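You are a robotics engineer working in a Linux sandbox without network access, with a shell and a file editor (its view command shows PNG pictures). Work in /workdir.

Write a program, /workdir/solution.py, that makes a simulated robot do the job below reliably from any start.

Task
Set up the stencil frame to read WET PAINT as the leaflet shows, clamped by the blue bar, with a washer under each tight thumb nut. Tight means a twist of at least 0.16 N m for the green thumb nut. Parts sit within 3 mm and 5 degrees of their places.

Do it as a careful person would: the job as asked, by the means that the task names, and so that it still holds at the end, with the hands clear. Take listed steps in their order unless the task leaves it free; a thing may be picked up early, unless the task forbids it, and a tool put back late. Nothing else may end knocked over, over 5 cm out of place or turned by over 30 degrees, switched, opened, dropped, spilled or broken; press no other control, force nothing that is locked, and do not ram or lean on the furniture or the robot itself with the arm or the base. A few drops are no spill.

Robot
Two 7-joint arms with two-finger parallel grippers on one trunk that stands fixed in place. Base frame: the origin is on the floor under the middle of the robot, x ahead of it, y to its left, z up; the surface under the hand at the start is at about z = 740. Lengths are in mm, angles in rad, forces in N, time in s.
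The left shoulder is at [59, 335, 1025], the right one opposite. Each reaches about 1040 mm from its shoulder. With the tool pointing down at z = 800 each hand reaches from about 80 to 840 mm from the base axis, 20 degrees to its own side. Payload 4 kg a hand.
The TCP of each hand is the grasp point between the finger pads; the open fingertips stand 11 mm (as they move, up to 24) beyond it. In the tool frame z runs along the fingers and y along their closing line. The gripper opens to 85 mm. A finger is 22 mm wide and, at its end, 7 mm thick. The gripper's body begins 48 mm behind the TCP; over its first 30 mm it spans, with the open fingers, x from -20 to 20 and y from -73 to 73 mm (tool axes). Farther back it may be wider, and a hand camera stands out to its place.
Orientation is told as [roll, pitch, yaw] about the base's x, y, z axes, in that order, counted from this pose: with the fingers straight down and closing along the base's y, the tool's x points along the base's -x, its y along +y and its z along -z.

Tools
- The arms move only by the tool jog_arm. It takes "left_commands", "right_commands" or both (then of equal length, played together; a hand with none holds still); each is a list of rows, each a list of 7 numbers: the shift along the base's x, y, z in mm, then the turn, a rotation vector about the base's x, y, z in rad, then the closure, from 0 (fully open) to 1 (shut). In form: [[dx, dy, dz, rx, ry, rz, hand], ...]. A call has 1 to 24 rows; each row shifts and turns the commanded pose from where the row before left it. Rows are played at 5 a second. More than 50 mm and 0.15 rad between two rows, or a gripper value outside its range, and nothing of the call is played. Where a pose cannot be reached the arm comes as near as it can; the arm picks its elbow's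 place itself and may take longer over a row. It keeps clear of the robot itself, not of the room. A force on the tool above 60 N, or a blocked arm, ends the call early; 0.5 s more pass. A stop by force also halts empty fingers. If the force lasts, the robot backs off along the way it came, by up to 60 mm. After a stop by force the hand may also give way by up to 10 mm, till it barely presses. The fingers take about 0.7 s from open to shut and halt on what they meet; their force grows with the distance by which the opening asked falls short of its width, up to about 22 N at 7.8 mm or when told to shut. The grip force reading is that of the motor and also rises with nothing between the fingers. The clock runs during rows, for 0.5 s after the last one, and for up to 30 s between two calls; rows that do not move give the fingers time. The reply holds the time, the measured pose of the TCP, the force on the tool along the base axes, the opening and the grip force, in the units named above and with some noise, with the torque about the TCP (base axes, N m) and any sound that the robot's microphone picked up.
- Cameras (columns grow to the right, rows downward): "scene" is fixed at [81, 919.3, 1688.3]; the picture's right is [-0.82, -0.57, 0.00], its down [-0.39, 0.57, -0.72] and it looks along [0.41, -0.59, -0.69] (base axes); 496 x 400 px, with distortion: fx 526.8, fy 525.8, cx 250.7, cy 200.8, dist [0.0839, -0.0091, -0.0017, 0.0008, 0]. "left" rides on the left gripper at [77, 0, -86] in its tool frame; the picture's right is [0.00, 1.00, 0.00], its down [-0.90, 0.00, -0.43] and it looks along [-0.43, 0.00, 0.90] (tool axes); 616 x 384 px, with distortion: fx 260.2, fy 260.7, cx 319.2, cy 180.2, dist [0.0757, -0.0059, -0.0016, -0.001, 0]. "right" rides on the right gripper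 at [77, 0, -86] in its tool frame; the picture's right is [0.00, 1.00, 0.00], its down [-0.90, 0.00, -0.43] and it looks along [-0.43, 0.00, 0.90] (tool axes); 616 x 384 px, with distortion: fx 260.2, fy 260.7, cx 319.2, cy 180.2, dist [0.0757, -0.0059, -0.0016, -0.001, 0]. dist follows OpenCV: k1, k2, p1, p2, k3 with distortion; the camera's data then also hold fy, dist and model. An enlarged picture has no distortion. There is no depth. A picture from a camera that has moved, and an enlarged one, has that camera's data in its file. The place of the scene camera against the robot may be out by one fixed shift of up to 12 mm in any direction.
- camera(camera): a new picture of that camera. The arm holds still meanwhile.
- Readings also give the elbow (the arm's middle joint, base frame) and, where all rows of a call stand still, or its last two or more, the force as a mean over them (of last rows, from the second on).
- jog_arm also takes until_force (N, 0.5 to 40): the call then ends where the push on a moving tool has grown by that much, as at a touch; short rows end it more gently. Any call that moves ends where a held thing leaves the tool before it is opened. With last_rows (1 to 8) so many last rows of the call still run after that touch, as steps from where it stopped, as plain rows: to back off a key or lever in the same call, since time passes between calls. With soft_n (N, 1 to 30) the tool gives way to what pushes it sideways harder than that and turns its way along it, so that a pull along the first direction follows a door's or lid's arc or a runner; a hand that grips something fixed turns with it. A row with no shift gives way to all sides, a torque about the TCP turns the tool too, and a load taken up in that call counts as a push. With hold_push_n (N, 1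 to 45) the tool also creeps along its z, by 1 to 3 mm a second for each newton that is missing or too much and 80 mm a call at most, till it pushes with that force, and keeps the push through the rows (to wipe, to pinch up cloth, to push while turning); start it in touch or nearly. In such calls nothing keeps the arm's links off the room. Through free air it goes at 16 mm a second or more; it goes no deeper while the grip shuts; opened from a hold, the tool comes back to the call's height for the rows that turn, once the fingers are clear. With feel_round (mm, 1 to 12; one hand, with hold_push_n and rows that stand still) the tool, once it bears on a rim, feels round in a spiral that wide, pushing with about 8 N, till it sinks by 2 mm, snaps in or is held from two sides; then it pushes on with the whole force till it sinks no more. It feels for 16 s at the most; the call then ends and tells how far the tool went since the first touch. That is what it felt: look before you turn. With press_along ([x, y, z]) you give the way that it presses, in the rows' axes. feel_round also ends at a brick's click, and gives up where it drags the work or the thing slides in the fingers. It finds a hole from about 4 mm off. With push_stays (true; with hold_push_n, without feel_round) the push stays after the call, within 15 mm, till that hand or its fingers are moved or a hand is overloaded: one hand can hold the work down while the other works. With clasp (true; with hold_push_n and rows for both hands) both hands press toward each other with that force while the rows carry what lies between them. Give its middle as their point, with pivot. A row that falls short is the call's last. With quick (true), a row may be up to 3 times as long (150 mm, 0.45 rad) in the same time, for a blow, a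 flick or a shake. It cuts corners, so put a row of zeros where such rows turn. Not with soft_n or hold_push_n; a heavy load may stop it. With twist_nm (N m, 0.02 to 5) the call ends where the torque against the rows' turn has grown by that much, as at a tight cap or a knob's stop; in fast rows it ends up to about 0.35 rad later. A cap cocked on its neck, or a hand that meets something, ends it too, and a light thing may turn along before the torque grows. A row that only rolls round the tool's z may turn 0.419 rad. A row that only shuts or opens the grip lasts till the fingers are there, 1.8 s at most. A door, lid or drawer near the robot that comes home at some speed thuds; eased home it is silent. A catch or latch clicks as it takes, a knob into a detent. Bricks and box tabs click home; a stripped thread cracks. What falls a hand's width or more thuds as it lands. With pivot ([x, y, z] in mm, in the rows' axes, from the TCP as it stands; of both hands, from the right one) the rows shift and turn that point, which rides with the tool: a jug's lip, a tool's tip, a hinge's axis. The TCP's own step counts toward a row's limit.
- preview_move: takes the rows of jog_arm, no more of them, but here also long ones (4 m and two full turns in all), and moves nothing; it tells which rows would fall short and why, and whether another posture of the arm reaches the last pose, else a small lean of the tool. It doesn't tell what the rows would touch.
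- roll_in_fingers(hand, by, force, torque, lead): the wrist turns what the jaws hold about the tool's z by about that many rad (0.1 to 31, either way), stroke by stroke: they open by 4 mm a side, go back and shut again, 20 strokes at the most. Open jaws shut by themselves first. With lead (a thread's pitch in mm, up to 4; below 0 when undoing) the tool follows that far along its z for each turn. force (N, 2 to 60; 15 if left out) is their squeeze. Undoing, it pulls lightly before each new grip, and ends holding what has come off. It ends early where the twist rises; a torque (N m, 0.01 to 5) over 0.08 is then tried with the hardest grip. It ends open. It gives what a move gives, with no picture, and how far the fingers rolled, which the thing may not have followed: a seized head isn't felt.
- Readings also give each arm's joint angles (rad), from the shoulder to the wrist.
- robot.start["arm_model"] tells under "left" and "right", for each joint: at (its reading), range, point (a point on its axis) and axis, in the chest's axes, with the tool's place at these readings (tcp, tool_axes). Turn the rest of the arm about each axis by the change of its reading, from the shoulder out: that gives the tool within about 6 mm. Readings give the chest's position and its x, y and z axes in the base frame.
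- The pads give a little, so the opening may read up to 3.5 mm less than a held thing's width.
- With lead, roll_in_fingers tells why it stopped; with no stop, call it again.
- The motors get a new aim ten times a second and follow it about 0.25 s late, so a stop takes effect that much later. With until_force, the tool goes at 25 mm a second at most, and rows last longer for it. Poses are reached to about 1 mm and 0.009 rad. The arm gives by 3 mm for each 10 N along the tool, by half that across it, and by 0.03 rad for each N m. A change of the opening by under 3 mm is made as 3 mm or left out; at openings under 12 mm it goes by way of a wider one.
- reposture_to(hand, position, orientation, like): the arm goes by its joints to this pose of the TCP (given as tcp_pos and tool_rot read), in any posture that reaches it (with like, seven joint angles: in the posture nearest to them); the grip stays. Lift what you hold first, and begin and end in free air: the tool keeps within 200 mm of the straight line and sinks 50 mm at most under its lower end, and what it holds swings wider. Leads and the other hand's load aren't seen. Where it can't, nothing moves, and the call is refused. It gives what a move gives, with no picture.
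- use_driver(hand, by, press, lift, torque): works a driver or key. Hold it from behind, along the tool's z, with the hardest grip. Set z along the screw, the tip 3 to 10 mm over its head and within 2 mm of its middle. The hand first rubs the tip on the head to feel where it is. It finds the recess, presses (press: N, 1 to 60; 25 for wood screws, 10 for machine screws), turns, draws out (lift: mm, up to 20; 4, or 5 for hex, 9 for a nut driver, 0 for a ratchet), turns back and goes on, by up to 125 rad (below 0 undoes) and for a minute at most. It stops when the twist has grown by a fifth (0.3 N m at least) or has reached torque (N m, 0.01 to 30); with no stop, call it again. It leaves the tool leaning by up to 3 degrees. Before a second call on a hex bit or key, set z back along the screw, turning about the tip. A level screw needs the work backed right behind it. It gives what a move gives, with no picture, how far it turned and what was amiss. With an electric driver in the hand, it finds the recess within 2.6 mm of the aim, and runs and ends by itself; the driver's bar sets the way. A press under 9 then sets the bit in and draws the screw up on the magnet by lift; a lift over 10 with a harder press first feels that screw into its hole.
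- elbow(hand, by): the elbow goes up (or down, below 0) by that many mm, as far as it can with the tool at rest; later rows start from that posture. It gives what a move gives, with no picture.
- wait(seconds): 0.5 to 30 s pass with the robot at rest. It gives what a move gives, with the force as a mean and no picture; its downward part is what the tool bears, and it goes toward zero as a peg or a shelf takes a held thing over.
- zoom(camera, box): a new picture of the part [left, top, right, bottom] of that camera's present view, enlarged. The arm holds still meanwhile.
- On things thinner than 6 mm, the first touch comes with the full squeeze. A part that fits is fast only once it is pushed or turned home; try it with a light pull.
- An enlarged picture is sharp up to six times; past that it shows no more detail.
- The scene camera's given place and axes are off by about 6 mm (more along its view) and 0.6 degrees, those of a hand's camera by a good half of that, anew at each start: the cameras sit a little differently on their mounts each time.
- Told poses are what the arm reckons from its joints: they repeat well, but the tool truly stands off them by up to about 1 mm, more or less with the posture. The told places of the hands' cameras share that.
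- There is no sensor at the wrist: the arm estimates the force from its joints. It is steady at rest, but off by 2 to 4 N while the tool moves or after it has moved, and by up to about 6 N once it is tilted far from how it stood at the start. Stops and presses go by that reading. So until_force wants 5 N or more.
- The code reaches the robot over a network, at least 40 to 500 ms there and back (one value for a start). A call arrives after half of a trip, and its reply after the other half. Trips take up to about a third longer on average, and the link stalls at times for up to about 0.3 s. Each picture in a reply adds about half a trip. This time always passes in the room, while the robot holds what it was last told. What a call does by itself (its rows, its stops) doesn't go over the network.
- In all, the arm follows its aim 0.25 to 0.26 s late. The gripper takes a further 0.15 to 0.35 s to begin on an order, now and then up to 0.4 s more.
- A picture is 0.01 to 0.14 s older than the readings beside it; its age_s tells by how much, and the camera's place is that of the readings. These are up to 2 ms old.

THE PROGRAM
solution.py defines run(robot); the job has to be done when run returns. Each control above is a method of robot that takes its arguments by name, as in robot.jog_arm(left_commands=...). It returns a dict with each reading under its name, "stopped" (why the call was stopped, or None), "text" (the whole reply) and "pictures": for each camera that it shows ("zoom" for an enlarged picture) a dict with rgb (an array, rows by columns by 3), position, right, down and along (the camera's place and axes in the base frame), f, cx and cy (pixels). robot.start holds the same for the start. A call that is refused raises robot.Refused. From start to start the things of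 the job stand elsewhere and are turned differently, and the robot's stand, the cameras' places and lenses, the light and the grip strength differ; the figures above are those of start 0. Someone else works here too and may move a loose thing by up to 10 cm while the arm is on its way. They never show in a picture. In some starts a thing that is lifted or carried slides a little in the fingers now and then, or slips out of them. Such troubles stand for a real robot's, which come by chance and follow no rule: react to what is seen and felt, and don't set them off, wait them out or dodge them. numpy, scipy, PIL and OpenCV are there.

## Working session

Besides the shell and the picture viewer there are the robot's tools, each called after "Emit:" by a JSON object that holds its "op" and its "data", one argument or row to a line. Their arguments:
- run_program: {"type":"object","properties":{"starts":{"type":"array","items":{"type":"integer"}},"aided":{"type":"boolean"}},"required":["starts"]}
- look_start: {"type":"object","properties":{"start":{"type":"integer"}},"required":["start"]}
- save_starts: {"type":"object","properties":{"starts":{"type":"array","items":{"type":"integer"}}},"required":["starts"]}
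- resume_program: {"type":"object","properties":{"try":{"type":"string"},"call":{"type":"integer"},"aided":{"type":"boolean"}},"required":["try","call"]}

Start 0 reads:
clock: 0.0
left_tcp_pos: [493.9, 227.3, 1054.0]
left_tool_rot: [0.0, 0.0, 0.0]
left_contact_force: [0.0, 0.0, 0.0]
left_ft_torque: [0.0, 0.0, 0.0]
left_gripper_width: 85.2
left_finger_force: 0.0
left_joint angles: [-0.272, 0.435, -0.78, 1.408, 0.304, 1.421, 2.635]
left_elbow: [224.9, 383.0, 1408.1]
right_tcp_pos: [474.3, -265.5, 1023.0]
right_tool_rot: [0.002, -0.002, 0.002]
right_contact_force: [0.0, 0.0, 0.0]
right_ft_torque: [0.0, 0.0, 0.0]
right_gripper_width: 85.2
right_finger_force: 0.0
right_joint angles: [-0.646, 0.667, -1.405, 1.566, 0.66, 1.471, 2.351]
right_elbow: [258.1, -492.1, 1358.8]
chest position: [-0.1, 0.1, 1024.9]
chest axes: [[1.0, 0.0004, 0.0], [-0.0004, 1.0, 0.0], [0.0, 0.0, 1.0]]
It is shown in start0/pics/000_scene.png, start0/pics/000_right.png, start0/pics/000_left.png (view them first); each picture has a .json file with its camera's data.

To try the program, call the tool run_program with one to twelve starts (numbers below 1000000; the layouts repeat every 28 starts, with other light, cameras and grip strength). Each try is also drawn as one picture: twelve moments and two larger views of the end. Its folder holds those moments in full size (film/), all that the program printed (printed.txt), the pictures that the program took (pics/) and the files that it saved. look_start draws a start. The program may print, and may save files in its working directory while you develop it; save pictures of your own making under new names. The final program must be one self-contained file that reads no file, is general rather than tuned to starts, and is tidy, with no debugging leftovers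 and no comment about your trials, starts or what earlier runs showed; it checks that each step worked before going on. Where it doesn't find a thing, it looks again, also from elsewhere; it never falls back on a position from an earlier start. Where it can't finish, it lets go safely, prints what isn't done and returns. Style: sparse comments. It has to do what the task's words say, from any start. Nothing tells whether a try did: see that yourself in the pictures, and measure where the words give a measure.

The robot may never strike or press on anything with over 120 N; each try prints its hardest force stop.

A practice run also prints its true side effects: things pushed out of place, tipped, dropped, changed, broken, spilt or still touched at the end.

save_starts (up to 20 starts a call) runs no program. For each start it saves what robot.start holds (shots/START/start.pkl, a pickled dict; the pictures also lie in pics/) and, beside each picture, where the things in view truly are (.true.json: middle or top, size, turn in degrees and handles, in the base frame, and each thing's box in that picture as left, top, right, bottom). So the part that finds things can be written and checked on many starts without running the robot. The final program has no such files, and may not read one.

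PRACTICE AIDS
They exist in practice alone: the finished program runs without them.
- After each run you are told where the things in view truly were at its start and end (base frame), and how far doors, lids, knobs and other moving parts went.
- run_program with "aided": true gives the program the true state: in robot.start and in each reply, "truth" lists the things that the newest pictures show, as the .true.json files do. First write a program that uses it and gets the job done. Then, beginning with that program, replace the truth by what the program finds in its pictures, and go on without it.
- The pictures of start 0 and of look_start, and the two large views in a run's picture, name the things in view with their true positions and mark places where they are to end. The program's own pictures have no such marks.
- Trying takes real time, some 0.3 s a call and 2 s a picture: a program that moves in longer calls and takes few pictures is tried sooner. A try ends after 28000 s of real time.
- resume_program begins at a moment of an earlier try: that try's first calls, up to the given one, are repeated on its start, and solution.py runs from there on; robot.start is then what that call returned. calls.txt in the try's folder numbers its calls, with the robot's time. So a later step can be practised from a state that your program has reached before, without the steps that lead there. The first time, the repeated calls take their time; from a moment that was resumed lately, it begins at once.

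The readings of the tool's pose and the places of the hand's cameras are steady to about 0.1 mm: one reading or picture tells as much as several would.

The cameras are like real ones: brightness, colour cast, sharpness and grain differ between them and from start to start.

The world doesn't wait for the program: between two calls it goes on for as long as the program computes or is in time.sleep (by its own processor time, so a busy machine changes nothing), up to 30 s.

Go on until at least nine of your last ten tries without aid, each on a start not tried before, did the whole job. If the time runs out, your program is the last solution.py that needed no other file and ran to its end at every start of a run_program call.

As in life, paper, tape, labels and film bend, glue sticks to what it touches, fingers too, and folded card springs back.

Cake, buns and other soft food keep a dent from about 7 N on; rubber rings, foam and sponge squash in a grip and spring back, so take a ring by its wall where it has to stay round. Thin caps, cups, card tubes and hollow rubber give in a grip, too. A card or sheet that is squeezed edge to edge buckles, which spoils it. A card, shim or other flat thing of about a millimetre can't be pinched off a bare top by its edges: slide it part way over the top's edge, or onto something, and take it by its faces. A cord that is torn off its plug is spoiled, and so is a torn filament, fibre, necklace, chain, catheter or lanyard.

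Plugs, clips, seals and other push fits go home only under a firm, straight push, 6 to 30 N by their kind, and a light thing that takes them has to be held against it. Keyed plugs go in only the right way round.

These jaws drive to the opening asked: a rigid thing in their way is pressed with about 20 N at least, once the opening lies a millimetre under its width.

```bash
cd /workdir; ls -laR . | head -50; for f in start0/pics/*.json; do echo $f; cat $f; echo; done; nproc; free -g; python3 -V
```

```text
.:
total 16
drwxr-xr-x  4 agent agent 4096 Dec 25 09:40 .
drwxr-xr-x 22 root  root  4096 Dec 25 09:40 ..
drwxr-xr-x  2 agent agent 4096 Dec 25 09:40 pics
drwxr-xr-x  3 agent agent 4096 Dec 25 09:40 start0

./pics:
total 8
drwxr-xr-x 2 agent agent 4096 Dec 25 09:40 .
drwxr-xr-x 4 agent agent 4096 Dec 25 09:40 ..

./start0:
total 12
drwxr-xr-x 3 agent agent 4096 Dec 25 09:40 .
drwxr-xr-x 4 agent agent 4096 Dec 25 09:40 ..
drwxr-xr-x 2 agent agent 4096 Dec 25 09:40 pics

./start0/pics:
total 880
drwxr-xr-x 2 agent agent   4096 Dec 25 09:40 .
drwxr-xr-x 3 agent agent   4096 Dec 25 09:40 ..
-rw-r--r-- 1 agent agent    274 Jan  1  1970 000_left.json
-rw-r--r-- 1 agent agent 317914 Jan  1  1970 000_left.png
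-rw-r--r-- 1 agent agent    273 Jan  1  1970 000_right.json
-rw-r--r-- 1 agent agent 289068 Jan  1  1970 000_right.png
-rw-r--r-- 1 agent agent    274 Jan  1  1970 000_scene.json
-rw-r--r-- 1 agent agent 268403 Jan  1  1970 000_scene.png
start0/pics/000_left.json
{"position": [416.9, 227.6, 1140.5], "right": [-0.0012, 1.0, -0.0009], "down": [0.9025, 0.0015, 0.4308], "along": [0.4308, -0.0003, -0.9025], "f": 260.2, "cx": 319.2, "cy": 180.2, "fy": 260.7, "dist": [0.0757, -0.0059, -0.0016, -0.001, 0], "model": "radial", "age_s": 0.047}
start0/pics/000_right.json
{"position": [396.8, -264.8, 1108.5], "right": [-0.0012, 1.0, 0.0005], "down": [0.9025, 0.0009, 0.4307], "along": [0.4307, 0.0009, -0.9025], "f": 260.2, "cx": 319.2, "cy": 180.2, "fy": 260.7, "dist": [0.0757, -0.0059, -0.0016, -0.001, 0], "model": "radial", "age_s": 0.035}
start0/pics/000_scene.json
{"position": [81.0, 919.3, 1688.3], "right": [-0.8232, -0.5677, 0.0], "down": [-0.3925, 0.5691, -0.7226], "along": [0.4102, -0.5948, -0.6913], "f": 526.8, "cx": 250.7, "cy": 200.8, "fy": 525.8, "dist": [0.0839, -0.0091, -0.0017, 0.0008, 0], "model": "radial", "age_s": 0.05}
2
               total        used        free      shared  buff/cache   available
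Mem:               3           0           3           0           0           3
Swap:              0           0           0
Python 3.13.15
```

View /workdir/start0/pics/000_scene.png

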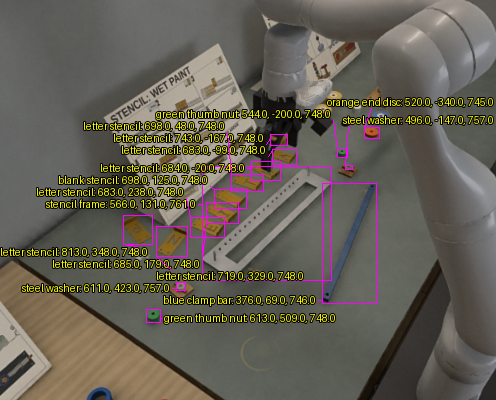

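View /workdir/start0/pics/000_right.png

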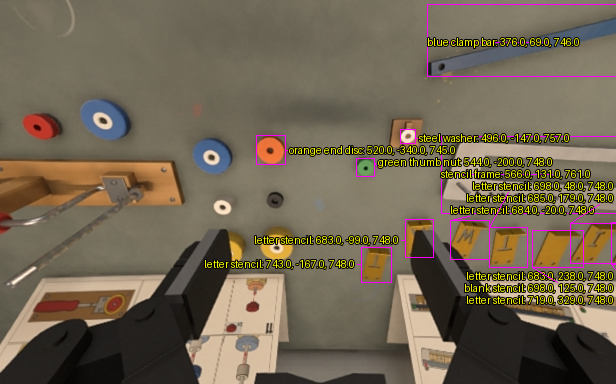

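View /workdir/start0/pics/000_left.png

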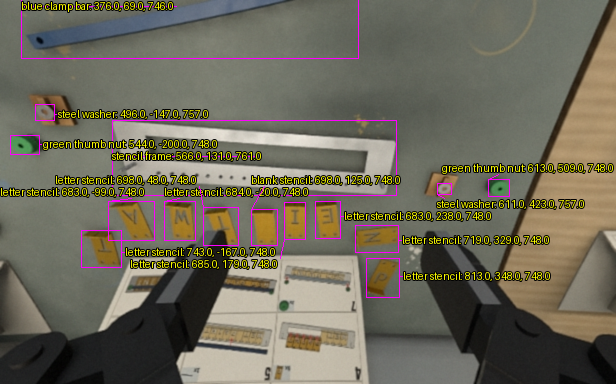

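Emit:
{"op": "save_starts", "data": {
  "starts": [0,1,2,3,4,5,6,7,8,9,10,11,12,13]
}}

```text
shots/0: start.pkl, pics/000_scene.true.json, pics/000_right.true.json, pics/000_left.true.json
shots/1: start.pkl, pics/000_scene.true.json, pics/000_right.true.json, pics/000_left.true.json
shots/2: start.pkl, pics/000_scene.true.json, pics/000_right.true.json, pics/000_left.true.json
shots/3: start.pkl, pics/000_scene.true.json, pics/000_right.true.json, pics/000_left.true.json
shots/4: start.pkl, pics/000_scene.true.json, pics/000_right.true.json, pics/000_left.true.json
shots/5: start.pkl, pics/000_scene.true.json, pics/000_right.true.json, pics/000_left.true.json
shots/6: start.pkl, pics/000_scene.true.json, pics/000_right.true.json, pics/000_left.true.json
shots/7: start.pkl, pics/000_scene.true.json, pics/000_right.true.json, pics/000_left.true.json
shots/8: start.pkl, pics/000_scene.true.json, pics/000_right.true.json, pics/000_left.true.json
shots/9: start.pkl, pics/000_scene.true.json, pics/000_right.true.json, pics/000_left.true.json
shots/10: start.pkl, pics/000_scene.true.json, pics/000_right.true.json, pics/000_left.true.json
shots/11: start.pkl, pics/000_scene.true.json, pics/000_right.true.json, pics/000_left.true.json
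shots/12: start.pkl, pics/000_scene.true.json, pics/000_right.true.json, pics/000_left.true.json
shots/13: start.pkl, pics/000_scene.true.json, pics/000_right.true.json, pics/000_left.true.json
```

Emit:
{"op": "look_start", "data": {
  "start": 1
}}

```text
clock: 0.0
left_tcp_pos: [486.9, 241.7, 1066.2]
left_tool_rot: [0.0, 0.0, 0.001]
left_contact_force: [0.0, 0.0, 0.0]
left_ft_torque: [0.0, 0.0, 0.0]
left_gripper_width: 85.1
left_finger_force: 0.0
left_joint angles: [-0.056, 0.33, -0.368, 1.419, 0.119, 1.415, 2.827]
left_elbow: [193.0, 343.2, 1424.2]
right_tcp_pos: [511.7, -184.0, 1000.4]
right_tool_rot: [0.002, -0.002, 0.0]
right_contact_force: [0.0, 0.0, 0.0]
right_ft_torque: [0.0, 0.0, 0.0]
right_gripper_width: 85.1
right_finger_force: 0.1
right_joint angles: [-0.182, 0.557, -0.817, 1.436, 0.408, 1.323, 2.482]
right_elbow: [273.9, -377.0, 1384.1]
chest position: [-0.2, 0.1, 1024.7]
chest axes: [[1.0, 0.0004, 0.0], [-0.0004, 1.0, 0.0], [0.0, 0.0, 1.0]]
pictures: runs/002_start1/pics/000_scene.png, runs/002_start1/pics/000_right.png, runs/002_start1/pics/000_left.png
```

```bash
cd /workdir; ls -R shots/0 runs; cat shots/0/pics/000_scene.true.json; echo; python3 -c "
import pickle,pprint
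s=pickle.load(open('shots/0/start.pkl','rb'))
for k,v in s.items():
    if k=='pictures':
        for c,p in v.items(): print(c,{a:(b.shape if a=='rgb' else b) for a,b in p.items()})
    else: print(k, v)
"
```

```text
runs:
002_start1

runs/002_start1:
pics

runs/002_start1/pics:
000_left.json
000_left.png
000_right.json
000_right.png
000_scene.json
000_scene.png

shots/0:
pics
start.pkl

shots/0/pics:
000_left.json
000_left.png
000_left.true.json
000_right.json
000_right.png
000_right.true.json
000_scene.json
000_scene.png
000_scene.true.json
{"time_s": 0.0, "things": [{"name": "stencil frame", "centre": [566.0, 131.0, 761.0], "size": [412.0, 92.0, 43.0], "yaw": -94.0, "tilt": 0, "foot_top_z": [740.0, 783.0], "box": [202, 166, 331, 280]}, {"name": "letter stencil", "centre": [684.0, -20.0, 748.0], "size": [36.0, 76.0, 16.0], "yaw": -97.0, "tilt": 0, "foot_top_z": [740.0, 756.0], "box": [251, 161, 280, 180]}, {"name": "letter stencil", "centre": [683.0, 238.0, 748.0], "size": [36.0, 76.0, 16.0], "yaw": -83.0, "tilt": 0, "foot_top_z": [740.0, 756.0], "box": [190, 217, 224, 237]}, {"name": "letter stencil", "centre": [743.0, -167.0, 748.0], "size": [36.0, 76.0, 16.0], "yaw": -96.0, "tilt": 0, "foot_top_z": [740.0, 756.0], "box": [270, 134, 287, 145]}, {"name": "blank stencil", "centre": [698.0, 125.0, 748.0], "size": [36.0, 76.0, 16.0], "yaw": -89.0, "tilt": 0, "foot_top_z": [740.0, 756.0], "box": [214, 189, 246, 208]}, {"name": "letter stencil", "centre": [813.0, 348.0, 748.0], "size": [36.0, 76.0, 16.0], "yaw": 72.0, "tilt": 0, "foot_top_z": [740.0, 756.0], "box": [123, 215, 152, 244]}, {"name": "letter stencil", "centre": [683.0, -99.0, 748.0], "size": [36.0, 76.0, 16.0], "yaw": -85.0, "tilt": 0, "foot_top_z": [740.0, 756.0], "box": [272, 149, 296, 164]}, {"name": "letter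 stencil", "centre": [685.0, 179.0, 748.0], "size": [36.0, 76.0, 16.0], "yaw": -92.0, "tilt": 0, "foot_top_z": [740.0, 756.0], "box": [206, 202, 238, 223]}, {"name": "letter stencil", "centre": [719.0, 329.0, 748.0], "size": [36.0, 76.0, 16.0], "yaw": 8.0, "tilt": 0, "foot_top_z": [740.0, 756.0], "box": [156, 226, 187, 256]}, {"name": "letter stencil", "centre": [698.0, 48.0, 748.0], "size": [36.0, 76.0, 16.0], "yaw": -82.0, "tilt": 0, "foot_top_z": [740.0, 756.0], "box": [231, 174, 263, 191]}, {"name": "blue clamp bar", "centre": [376.0, 69.0, 746.0], "size": [404.0, 15.0, 12.0], "yaw": 101.0, "tilt": 0, "foot_top_z": [740.0, 752.0], "box": [322, 183, 376, 303]}, {"name": "steel washer", "centre": [611.0, 423.0, 757.0], "size": [20.0, 20.0, 2.0], "yaw": 82.0, "tilt": 0, "foot_top_z": [756.0, 758.0], "box": [176, 282, 185, 290]}, {"name": "steel washer", "centre": [496.0, -147.0, 757.0], "size": [20.0, 20.0, 2.0], "yaw": 90.0, "tilt": 0, "foot_top_z": [756.0, 758.0], "box": [345, 165, 352, 169]}, {"name": "green thumb nut", "centre": [613.0, 509.0, 748.0], "size": [26.0, 26.0, 16.0], "yaw": -25.0, "tilt": 0, "foot_top_z": [740.0, 756.0], "box": [146, 309, 160, 322]}, {"name": "green thumb nut", "centre": [544.0, -200.0, 748.0], "size": [26.0, 26.0, 16.0], "yaw": -59.0, "tilt": 0, "foot_top_z": [740.0, 756.0], "box": [337, 148, 347, 157]}, {"name": "orange end disc", "centre": [520.0, -340.0, 745.0], "size": [40.0, 40.0, 10.0], "yaw": 90.0, "tilt": 0, "foot_top_z": [740.0, 750.0], "box": [364, 127, 379, 138]}]}
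stopped None
text clock: 0.0
left_tcp_pos: [493.9, 227.3, 1054.0]
left_tool_rot: [0.0, 0.0, 0.0]
left_contact_force: [0.0, 0.0, 0.0]
left_ft_torque: [0.0, 0.0, 0.0]
left_gripper_width: 85.2
left_finger_force: 0.0
left_joint angles: [-0.272, 0.435, -0.78, 1.408, 0.304, 1.421, 2.635]
left_elbow: [224.9, 383.0, 1408.1]
right_tcp_pos: [474.3, -265.5, 1023.0]
right_tool_rot: [0.002, -0.002, 0.002]
right_contact_force: [0.0, 0.0, 0.0]
right_ft_torque: [0.0, 0.0, 0.0]
right_gripper_width: 85.2
right_finger_force: 0.0
right_joint angles: [-0.646, 0.667, -1.405, 1.566, 0.66, 1.471, 2.351]
right_elbow: [258.1, -492.1, 1358.8]
chest position: [-0.1, 0.1, 1024.9]
chest axes: [[1.0, 0.0004, 0.0], [-0.0004, 1.0, 0.0], [0.0, 0.0, 1.0]]
clock 0.0
left_tcp_pos [493.9, 227.3, 1054.0]
left_tool_rot [0.0, 0.0, 0.0]
left_contact_force [0.0, 0.0, 0.0]
left_ft_torque [0.0, 0.0, 0.0]
left_gripper_width 85.2
left_finger_force 0.0
left_joint angles [-0.272, 0.435, -0.78, 1.408, 0.304, 1.421, 2.635]
left_elbow [224.9, 383.0, 1408.1]
right_tcp_pos [474.3, -265.5, 1023.0]
right_tool_rot [0.002, -0.002, 0.002]
right_contact_force [0.0, 0.0, 0.0]
right_ft_torque [0.0, 0.0, 0.0]
right_gripper_width 85.2
right_finger_force 0.0
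right_joint angles [-0.646, 0.667, -1.405, 1.566, 0.66, 1.471, 2.351]
right_elbow [258.1, -492.1, 1358.8]
chest position [-0.1, 0.1, 1024.9]
chest axes [[1.0, 0.0004, 0.0], [-0.0004, 1.0, 0.0], [0.0, 0.0, 1.0]]
scene {'position': array([  81. ,  919.3, 1688.3]), 'right': array([-0.8232, -0.5677,  0.    ]), 'down': array([-0.3925,  0.5691, -0.7226]), 'along': array([ 0.4102, -0.5948, -0.6913]), 'f': 526.8, 'cx': 250.7, 'cy': 200.8, 'fy': 525.8, 'dist': array([ 0.0839, -0.0091, -0.0017,  0.0008,  0.    ]), 'model': 'radial', 'age_s': 0.05, 'rgb': (400, 496, 3)}
right {'position': array([ 396.8, -264.8, 1108.5]), 'right': array([-1.2e-03,  1.0e+00,  5.0e-04]), 'down': array([9.025e-01, 9.000e-04, 4.307e-01]), 'along': array([ 4.307e-01,  9.000e-04, -9.025e-01]), 'f': 260.2, 'cx': 319.2, 'cy': 180.2, 'fy': 260.7, 'dist': array([ 0.0757, -0.0059, -0.0016, -0.001 ,  0.    ]), 'model': 'radial', 'age_s': 0.035, 'rgb': (384, 616, 3)}
left {'position': array([ 416.9,  227.6, 1140.5]), 'right': array([-1.2e-03,  1.0e+00, -9.0e-04]), 'down': array([0.9025, 0.0015, 0.4308]), 'along': array([ 4.308e-01, -3.000e-04, -9.025e-01]), 'f': 260.2, 'cx': 319.2, 'cy': 180.2, 'fy': 260.7, 'dist': array([ 0.0757, -0.0059, -0.0016, -0.001 ,  0.    ]), 'model': 'radial', 'age_s': 0.047, 'rgb': (384, 616, 3)}
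arm_model {'left': {'at': [-0.27175, 0.43424, -0.77946, 1.40918, 0.30421, 1.42, 2.63527], 'range': [[-3.05433, 3.05433], [-2.19911, 2.19911], [-3.05433, 3.05433], [0.03491, 2.53073], [-3.05433, 3.05433], [-2.04204, 2.04204], [-3.05433, 3.05433]], 'point': [[60.0, 330.0, -128.4], [58.6, 335.2, 0.0], [142.1, 365.1, 190.8], [224.7, 383.4, 383.6], [402.3, 278.1, 354.3], [493.8, 227.2, 338.5], [493.9, 227.0, 171.0]], 'axis': [[0.0, 0.0, -1.0], [-0.2685, 0.9633, 0.0], [0.4053, 0.113, 0.9072], [0.4232, 0.8564, -0.2958], [0.8649, -0.4791, -0.1495], [0.4846, 0.8747, 0.0005], [0.0009, 0.0001, -1.0]], 'slides': [False, False, False, False, False, False, False], 'tcp': [494.0, 227.0, 29.0], 'tool_axes': [[-1.0, -0.0003, -0.0009], [-0.0003, 1.0, 0.0001], [0.0009, 0.0001, -1.0]]}, 'right': {'at': [-0.6463, 0.66741, -1.40569, 1.56486, 0.66008, 1.47201, 2.35166], 'range': [[-3.05433, 3.05433], [-2.19911, 2.19911], [-3.05433, 3.05433], [0.03491, 2.53073], [-3.05433, 3.05433], [-2.04204, 2.04204], [-3.05433, 3.05433]], 'point': [[60.0, -330.0, -128.4], [56.8, -334.3, 0.0], [156.9, -417.8, 165.2], [257.5, -492.4, 334.4], [400.1, -341.2, 318.1], [474.1, -266.1, 307.8], [474.2, -265.7, 140.3]], 'axis': [[0.0, 0.0, 1.0], [0.6023, 0.7983, 0.0], [-0.4941, 0.3728, -0.7855], [-0.5195, 0.5978, 0.6105], [-0.7001, -0.7074, 0.097], [-0.7108, 0.7034, 0.0003], [-0.001, -0.0014, 1.0]], 'slides': [False, False, False, False, False, False, False], 'tcp': [474.3, -265.5, -1.7], 'tool_axes': [[-1.0, -0.0007, -0.001], [-0.0007, 1.0, 0.0014], [0.001, 0.0014, -1.0]]}}
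```

View /workdir/runs/002_start1/pics/000_scene.png

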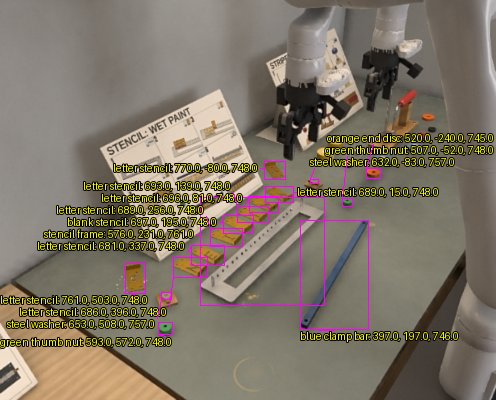

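```bash
cd /workdir; cat > solution.py <<'EOF'
import numpy as np
def run(robot):
    r = robot.zoom(camera="scene", box=[90, 40, 260, 230]); print(r["text"])
    print({k:(v.shape if k=='rgb' else v) for k,v in r["pictures"]["zoom"].items()})
    # tilt left hand to look at leaflet
    rows=[[ -5,-10,0, 0,-0.1,0,0]]*9
    r = robot.jog_arm(left_commands=rows); print(r["text"]); print(r.keys(), r["pictures"].keys())
    r = robot.camera(camera="left"); print(r["text"])
    r = robot.zoom(camera="left", box=[200,60,440,300]); print(r["text"])
    print({k:(v.shape if k=='rgb' else v) for k,v in r["pictures"]["zoom"].items()})
EOF
```

```text
(no output)
```

Emit:
{"op": "run_program", "data": {
  "starts": [0],
  "aided": true
}}

```text
start 0: the program ran to its end; ended at 3 s after 4 calls; force stops 0; side effects: none; picture: runs/003_start0/film.png
truly, at the start (base frame, mm): stencil frame middle [566.0, 131.0, 761.0], turned -94.0 degrees; letter stencil middle [684.0, -20.0, 748.0], turned -97.0 degrees; letter stencil middle [683.0, 238.0, 748.0], turned -83.0 degrees; letter stencil middle [743.0, -167.0, 748.0], turned -96.0 degrees; blank stencil middle [698.0, 125.0, 748.0], turned -89.0 degrees; letter stencil middle [813.0, 348.0, 748.0], turned 72.0 degrees; letter stencil middle [683.0, -99.0, 748.0], turned -85.0 degrees; letter stencil middle [685.0, 179.0, 748.0], turned -92.0 degrees; letter stencil middle [719.0, 329.0, 748.0], turned 8.0 degrees; letter stencil middle [698.0, 48.0, 748.0], turned -82.0 degrees; blue clamp bar middle [376.0, 69.0, 746.0], turned 101.0 degrees; steel washer middle [611.0, 423.0, 757.0], turned 82.0 degrees; steel washer middle [496.0, -147.0, 757.0], turned 90.0 degrees; green thumb nut middle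 [613.0, 509.0, 748.0], turned -25.0 degrees; green thumb nut middle [544.0, -200.0, 748.0], turned -59.0 degrees; orange end disc middle [520.0, -340.0, 745.0], turned 90.0 degrees
truly, at the end (base frame, mm): stencil frame middle [566.0, 131.0, 761.0], turned -94.0 degrees; letter stencil middle [684.0, -20.0, 748.0], turned -97.0 degrees; letter stencil middle [683.0, 238.0, 748.0], turned -83.0 degrees; letter stencil middle [743.0, -167.0, 748.0], turned -96.0 degrees; blank stencil middle [698.0, 125.0, 748.0], turned -89.0 degrees; letter stencil middle [813.0, 348.0, 748.0], turned 72.0 degrees; letter stencil middle [683.0, -99.0, 748.0], turned -85.0 degrees; letter stencil middle [685.0, 179.0, 748.0], turned -92.0 degrees; letter stencil middle [719.0, 329.0, 748.0], turned 8.0 degrees; letter stencil middle [698.0, 48.0, 748.0], turned -82.0 degrees; blue clamp bar middle [376.0, 69.0, 746.0], turned 101.0 degrees; steel washer middle [611.0, 423.0, 757.0], turned 82.0 degrees; steel washer middle [496.0, -147.0, 757.0], turned 90.0 degrees; green thumb nut middle [613.0, 509.0, 748.0], turned -25.0 degrees; green thumb nut middle [544.0, -200.0, 748.0], turned -59.0 degrees; orange end disc middle [520.0, -340.0, 745.0], turned 90.0 degrees
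2.09 times; it has an f, cx and cy of its own
{'position': array([  81. ,  919.3, 1688.3]), 'right': array([-0.8232, -0.5677,  0.    ]), 'down': array([-0.3925,  0.5691, -0.7226]), 'along': array([ 0.4102, -0.5948, -0.6913]), 'f': 1099.6, 'cx': 404.7, 'cy': 333.0, 'age_s': 0.043, 'rgb': (394, 496, 3)}
clock: 2.9
left_tcp_pos: [449.0, 136.8, 1053.7]
left_tool_rot: [0.005, -0.9, -0.002]
left_contact_force: [-1.3, 2.6, -1.7]
left_ft_torque: [0.1, -0.46, -0.34]
left_gripper_width: 85.2
left_finger_force: 0.0
left_joint angles: [-0.021, 0.044, -0.955, 2.234, 1.319, 0.742, 1.236]
left_elbow: [72.9, 337.9, 1445.1]
right_tcp_pos: [474.3, -265.6, 1023.0]
right_tool_rot: [0.002, -0.002, 0.002]
right_contact_force: [-1.0, -0.2, 2.2]
right_ft_torque: [0.07, -0.36, -0.04]
right_gripper_width: 85.2
right_finger_force: 0.0
right_joint angles: [-0.646, 0.667, -1.405, 1.564, 0.66, 1.471, 2.351]
right_elbow: [258.1, -492.1, 1358.8]
left joints allow a turn about the tool's z of: [1.745, -4.189]
chest position: [-0.1, 0.1, 1024.9]
chest axes: [[1.0, 0.0, 0.0], [0.0, 1.0, 0.0], [0.0, 0.0, 1.0]]
dict_keys(['stopped', 'text', 'clock', 'left_tcp_pos', 'left_tool_rot', 'left_contact_force', 'left_ft_torque', 'left_gripper_width', 'left_finger_force', 'left_joint angles', 'left_elbow', 'right_tcp_pos', 'right_tool_rot', 'right_contact_force', 'right_ft_torque', 'right_gripper_width', 'right_finger_force', 'right_joint angles', 'right_elbow', "left joints allow a turn about the tool's z of", 'chest position', 'chest axes', 'truth', 'pictures']) dict_keys([])
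taken
1.63 times; it has an f, cx and cy of its own
{'position': array([ 333.6,  136.8, 1047.9]), 'right': array([-0.003 ,  1.    ,  0.0032]), 'down': array([ 0.224 , -0.0024,  0.9746]), 'along': array([ 0.9745,  0.0036, -0.224 ]), 'f': 424.5, 'cx': 306.5, 'cy': 192.3, 'age_s': 0.037, 'rgb': (385, 616, 3)}
```

```bash
cd /workdir; ls -R runs/003_start0; cat runs/003_start0/calls.txt
```

```text
runs/003_start0:
calls.txt
film
film.png
pics
printed.txt
solution.py

runs/003_start0/film:
00_0s.png
01_0s.png
02_0s.png
03_0s.png
04_0s.png
05_0s.png
06_3s.png
07_3s.png
08_3s.png
09_3s.png
10_3s.png
11_3s.png

runs/003_start0/pics:
000_left.json
000_left.png
000_right.json
000_right.png
000_scene.json
000_scene.png
001_zoom.json
001_zoom.png
003_left.json
003_left.png
004_zoom.json
004_zoom.png
1 0.1 s zoom
2 2.9 s jog_arm
3 3.0 s camera
4 3.1 s zoom
```

View /workdir/runs/003_start0/pics/001_zoom.png

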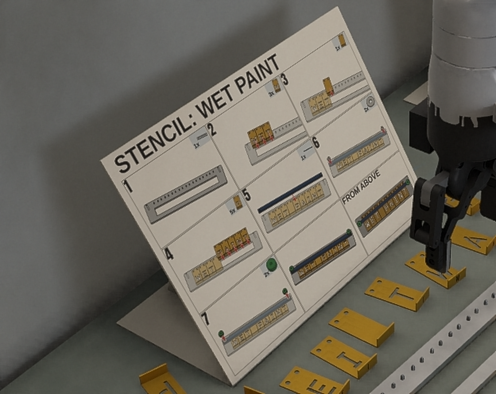

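View /workdir/runs/003_start0/pics/003_left.png

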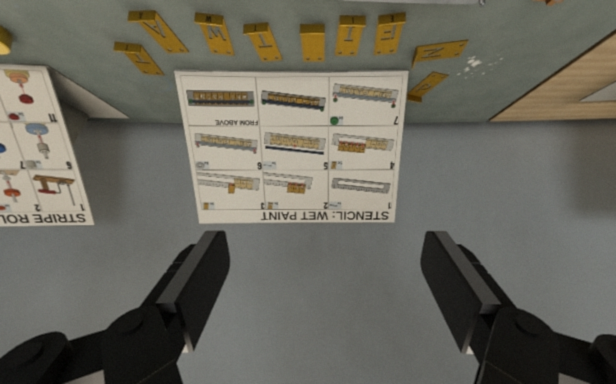

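View /workdir/runs/003_start0/film.png

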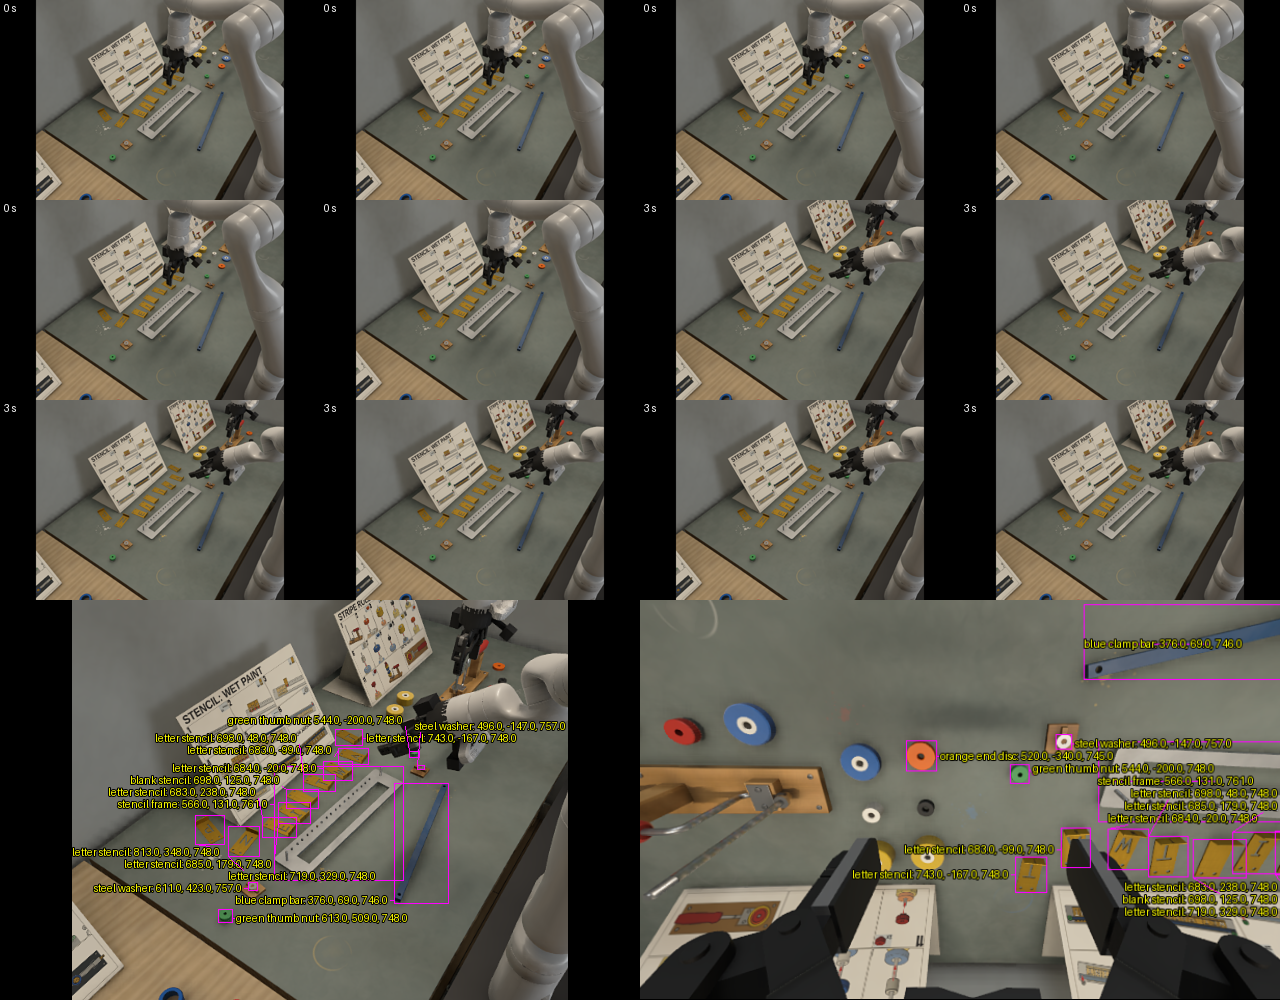

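```bash
cd /workdir; cat > solution.py <<'EOF'
import numpy as np
from PIL import Image
def save(r,name,rot=True,cam="zoom"):
    a=r["pictures"][cam]["rgb"]
    if rot: a=a[::-1,::-1]
    Image.fromarray(np.ascontiguousarray(a)).save(name+".png")
def run(robot):
    rows=[[ 5,-10,0, 0,-0.1,0,0]]*9
    r = robot.jog_arm(left_commands=rows)
    r = robot.jog_arm(left_commands=[[20,0,-8,0,0,0,0]]*5); print(r["text"])
    r = robot.camera(camera="left"); save(r,"full",cam="left")
    p=r["pictures"]["left"]
    print({k:(v.shape if k=='rgb' else v) for k,v in p.items()})
EOF
```

```text
(no output)
```

Emit:
{"op": "run_program", "data": {
  "starts": [0]
}}

```text
start 0: the program ran to its end; ended at 4 s after 3 calls; force stops 0; side effects: none; picture: runs/004_start0/film.png
truly, at the start (base frame, mm): stencil frame middle [566.0, 131.0, 761.0], turned -94.0 degrees; letter stencil middle [684.0, -20.0, 748.0], turned -97.0 degrees; letter stencil middle [683.0, 238.0, 748.0], turned -83.0 degrees; letter stencil middle [743.0, -167.0, 748.0], turned -96.0 degrees; blank stencil middle [698.0, 125.0, 748.0], turned -89.0 degrees; letter stencil middle [813.0, 348.0, 748.0], turned 72.0 degrees; letter stencil middle [683.0, -99.0, 748.0], turned -85.0 degrees; letter stencil middle [685.0, 179.0, 748.0], turned -92.0 degrees; letter stencil middle [719.0, 329.0, 748.0], turned 8.0 degrees; letter stencil middle [698.0, 48.0, 748.0], turned -82.0 degrees; blue clamp bar middle [376.0, 69.0, 746.0], turned 101.0 degrees; steel washer middle [611.0, 423.0, 757.0], turned 82.0 degrees; steel washer middle [496.0, -147.0, 757.0], turned 90.0 degrees; green thumb nut middle [613.0, 509.0, 748.0], turned -25.0 degrees; green thumb nut middle [544.0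, -200.0, 748.0], turned -59.0 degrees; orange end disc middle [520.0, -340.0, 745.0], turned 90.0 degrees
truly, at the end (base frame, mm): stencil frame middle [566.0, 131.0, 761.0], turned -94.0 degrees; letter stencil middle [684.0, -20.0, 748.0], turned -97.0 degrees; letter stencil middle [683.0, 238.0, 748.0], turned -83.0 degrees; letter stencil middle [743.0, -167.0, 748.0], turned -96.0 degrees; blank stencil middle [698.0, 125.0, 748.0], turned -89.0 degrees; letter stencil middle [813.0, 348.0, 748.0], turned 72.0 degrees; letter stencil middle [683.0, -99.0, 748.0], turned -85.0 degrees; letter stencil middle [685.0, 179.0, 748.0], turned -92.0 degrees; letter stencil middle [719.0, 329.0, 748.0], turned 8.0 degrees; letter stencil middle [698.0, 48.0, 748.0], turned -82.0 degrees; blue clamp bar middle [376.0, 69.0, 746.0], turned 101.0 degrees; steel washer middle [611.0, 423.0, 757.0], turned 82.0 degrees; steel washer middle [496.0, -147.0, 757.0], turned 90.0 degrees; green thumb nut middle [613.0, 509.0, 748.0], turned -25.0 degrees; green thumb nut middle [544.0, -200.0, 748.0], turned -59.0 degrees; stencil leaflet middle [858.0, 85.0, 873.0], turned -90.0 degrees
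clock: 4.2
left_tcp_pos: [639.6, 137.0, 1014.2]
left_tool_rot: [0.002, -0.902, 0.001]
left_contact_force: [-2.2, -1.1, -0.8]
left_ft_torque: [0.33, -0.5, 0.24]
left_gripper_width: 85.2
left_finger_force: 0.0
left_joint angles: [0.295, 0.4, -0.302, 1.916, 1.604, 0.52, 1.248]
left_elbow: [216.0, 287.9, 1413.1]
right_tcp_pos: [474.3, -265.5, 1023.1]
right_tool_rot: [0.002, -0.002, 0.002]
right_contact_force: [-1.8, 1.1, -0.6]
right_ft_torque: [-0.23, -0.26, -0.01]
right_gripper_width: 85.2
right_finger_force: 0.0
right_joint angles: [-0.646, 0.667, -1.405, 1.566, 0.66, 1.471, 2.351]
right_elbow: [258.1, -492.1, 1358.8]
left joints allow a turn about the tool's z of: [1.745, -4.189]
chest position: [-0.1, 0.1, 1024.9]
chest axes: [[1.0, 0.0, 0.0], [0.0, 1.0, 0.0], [0.0, 0.0, 1.0]]
{'position': array([ 524.3,  137.1, 1007.3]), 'right': array([-3.8e-03,  1.0e+00, -4.0e-04]), 'down': array([0.2221, 0.0012, 0.9751]), 'along': array([ 0.975 ,  0.0036, -0.2221]), 'f': 260.2, 'cx': 319.2, 'cy': 180.2, 'fy': 260.7, 'dist': array([ 0.0757, -0.0059, -0.0016, -0.001 ,  0.    ]), 'model': 'radial', 'age_s': 0.028, 'rgb': (384, 616, 3)}
```

View /workdir/runs/004_start0/pics/003_left.png

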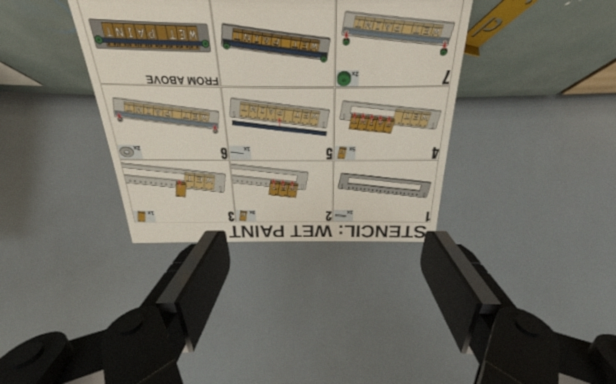

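```bash
cd /workdir; cat > solution.py <<'EOF'
import numpy as np
from PIL import Image
def save(r,name,rot=True,cam="zoom"):
    a=r["pictures"][cam]["rgb"]
    if rot: a=a[::-1,::-1]
    Image.fromarray(np.ascontiguousarray(a)).save(name+".png")
def run(robot):
    B={1:[325,155,445,228],2:[222,155,342,228],3:[115,155,240,228],4:[328,85,453,163],5:[218,85,342,163],6:[100,85,230,163],7:[330,5,465,90],8:[212,5,345,90],9:[85,5,225,90]}
    for k,b in B.items():
        r = robot.zoom(camera="left",box=b); save(r,"panel%d"%k)
EOF
```

```text
(no output)
```

Emit:
{"op": "resume_program", "data": {
  "try": "runs/004_start0",
  "call": 3
}}

```text
start 0: the program ran to its end; ended at 6 s after 9 calls; force stops 0; side effects: none; picture: runs/005_start0/film.png
truly, at the start (base frame, mm): stencil frame middle [566.0, 131.0, 761.0], turned -94.0 degrees; letter stencil middle [684.0, -20.0, 748.0], turned -97.0 degrees; letter stencil middle [683.0, 238.0, 748.0], turned -83.0 degrees; letter stencil middle [743.0, -167.0, 748.0], turned -96.0 degrees; blank stencil middle [698.0, 125.0, 748.0], turned -89.0 degrees; letter stencil middle [813.0, 348.0, 748.0], turned 72.0 degrees; letter stencil middle [683.0, -99.0, 748.0], turned -85.0 degrees; letter stencil middle [685.0, 179.0, 748.0], turned -92.0 degrees; letter stencil middle [719.0, 329.0, 748.0], turned 8.0 degrees; letter stencil middle [698.0, 48.0, 748.0], turned -82.0 degrees; blue clamp bar middle [376.0, 69.0, 746.0], turned 101.0 degrees; steel washer middle [611.0, 423.0, 757.0], turned 82.0 degrees; steel washer middle [496.0, -147.0, 757.0], turned 90.0 degrees; green thumb nut middle [613.0, 509.0, 748.0], turned -25.0 degrees; green thumb nut middle [544.0, -200.0, 748.0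], turned -59.0 degrees; orange end disc middle [520.0, -340.0, 745.0], turned 90.0 degrees
truly, at the end (base frame, mm): stencil frame middle [566.0, 131.0, 761.0], turned -94.0 degrees; letter stencil middle [684.0, -20.0, 748.0], turned -97.0 degrees; letter stencil middle [683.0, 238.0, 748.0], turned -83.0 degrees; letter stencil middle [743.0, -167.0, 748.0], turned -96.0 degrees; blank stencil middle [698.0, 125.0, 748.0], turned -89.0 degrees; letter stencil middle [813.0, 348.0, 748.0], turned 72.0 degrees; letter stencil middle [683.0, -99.0, 748.0], turned -85.0 degrees; letter stencil middle [685.0, 179.0, 748.0], turned -92.0 degrees; letter stencil middle [719.0, 329.0, 748.0], turned 8.0 degrees; letter stencil middle [698.0, 48.0, 748.0], turned -82.0 degrees; blue clamp bar middle [376.0, 69.0, 746.0], turned 101.0 degrees; steel washer middle [611.0, 423.0, 757.0], turned 82.0 degrees; steel washer middle [496.0, -147.0, 757.0], turned 90.0 degrees; green thumb nut middle [613.0, 509.0, 748.0], turned -25.0 degrees; green thumb nut middle [544.0, -200.0, 748.0], turned -59.0 degrees; stencil leaflet middle [858.0, 85.0, 873.0], turned -90.0 degrees
```

```bash
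cd /workdir; ls runs/005_start0; cat > montage.py <<'EOF'
import sys
from PIL import Image
def montage(files,out,cols=2,scale=1):
    ims=[Image.open(f).convert("RGB") for f in files]
    ims=[i.resize((int(i.width*scale),int(i.height*scale)),Image.LANCZOS) if scale!=1 else i for i in ims]
    w=max(i.width for i in ims);h=max(i.height for i in ims)
    rows=(len(ims)+cols-1)//cols
    M=Image.new("RGB",(w*cols,h*rows))
    for k,i in enumerate(ims): M.paste(i,((k%cols)*w,(k//cols)*h))
    M.save(out)
if __name__=="__main__":
    montage(sys.argv[4:],sys.argv[1],int(sys.argv[2]),float(sys.argv[3]))
EOF
D=runs/005_start0; F=$(find $D -name 'panel1.png' | xargs dirname); python3 montage.py /tmp/a.png 2 1.2 $F/panel[1-4].png;  python3 montage.py /tmp/b.png 2 1.2 $F/panel[5-9].png
```

```text
calls.txt
film
film.png
panel1.png
panel2.png
panel3.png
panel4.png
panel5.png
panel6.png
panel7.png
panel8.png
panel9.png
pics
printed.txt
solution.py
```

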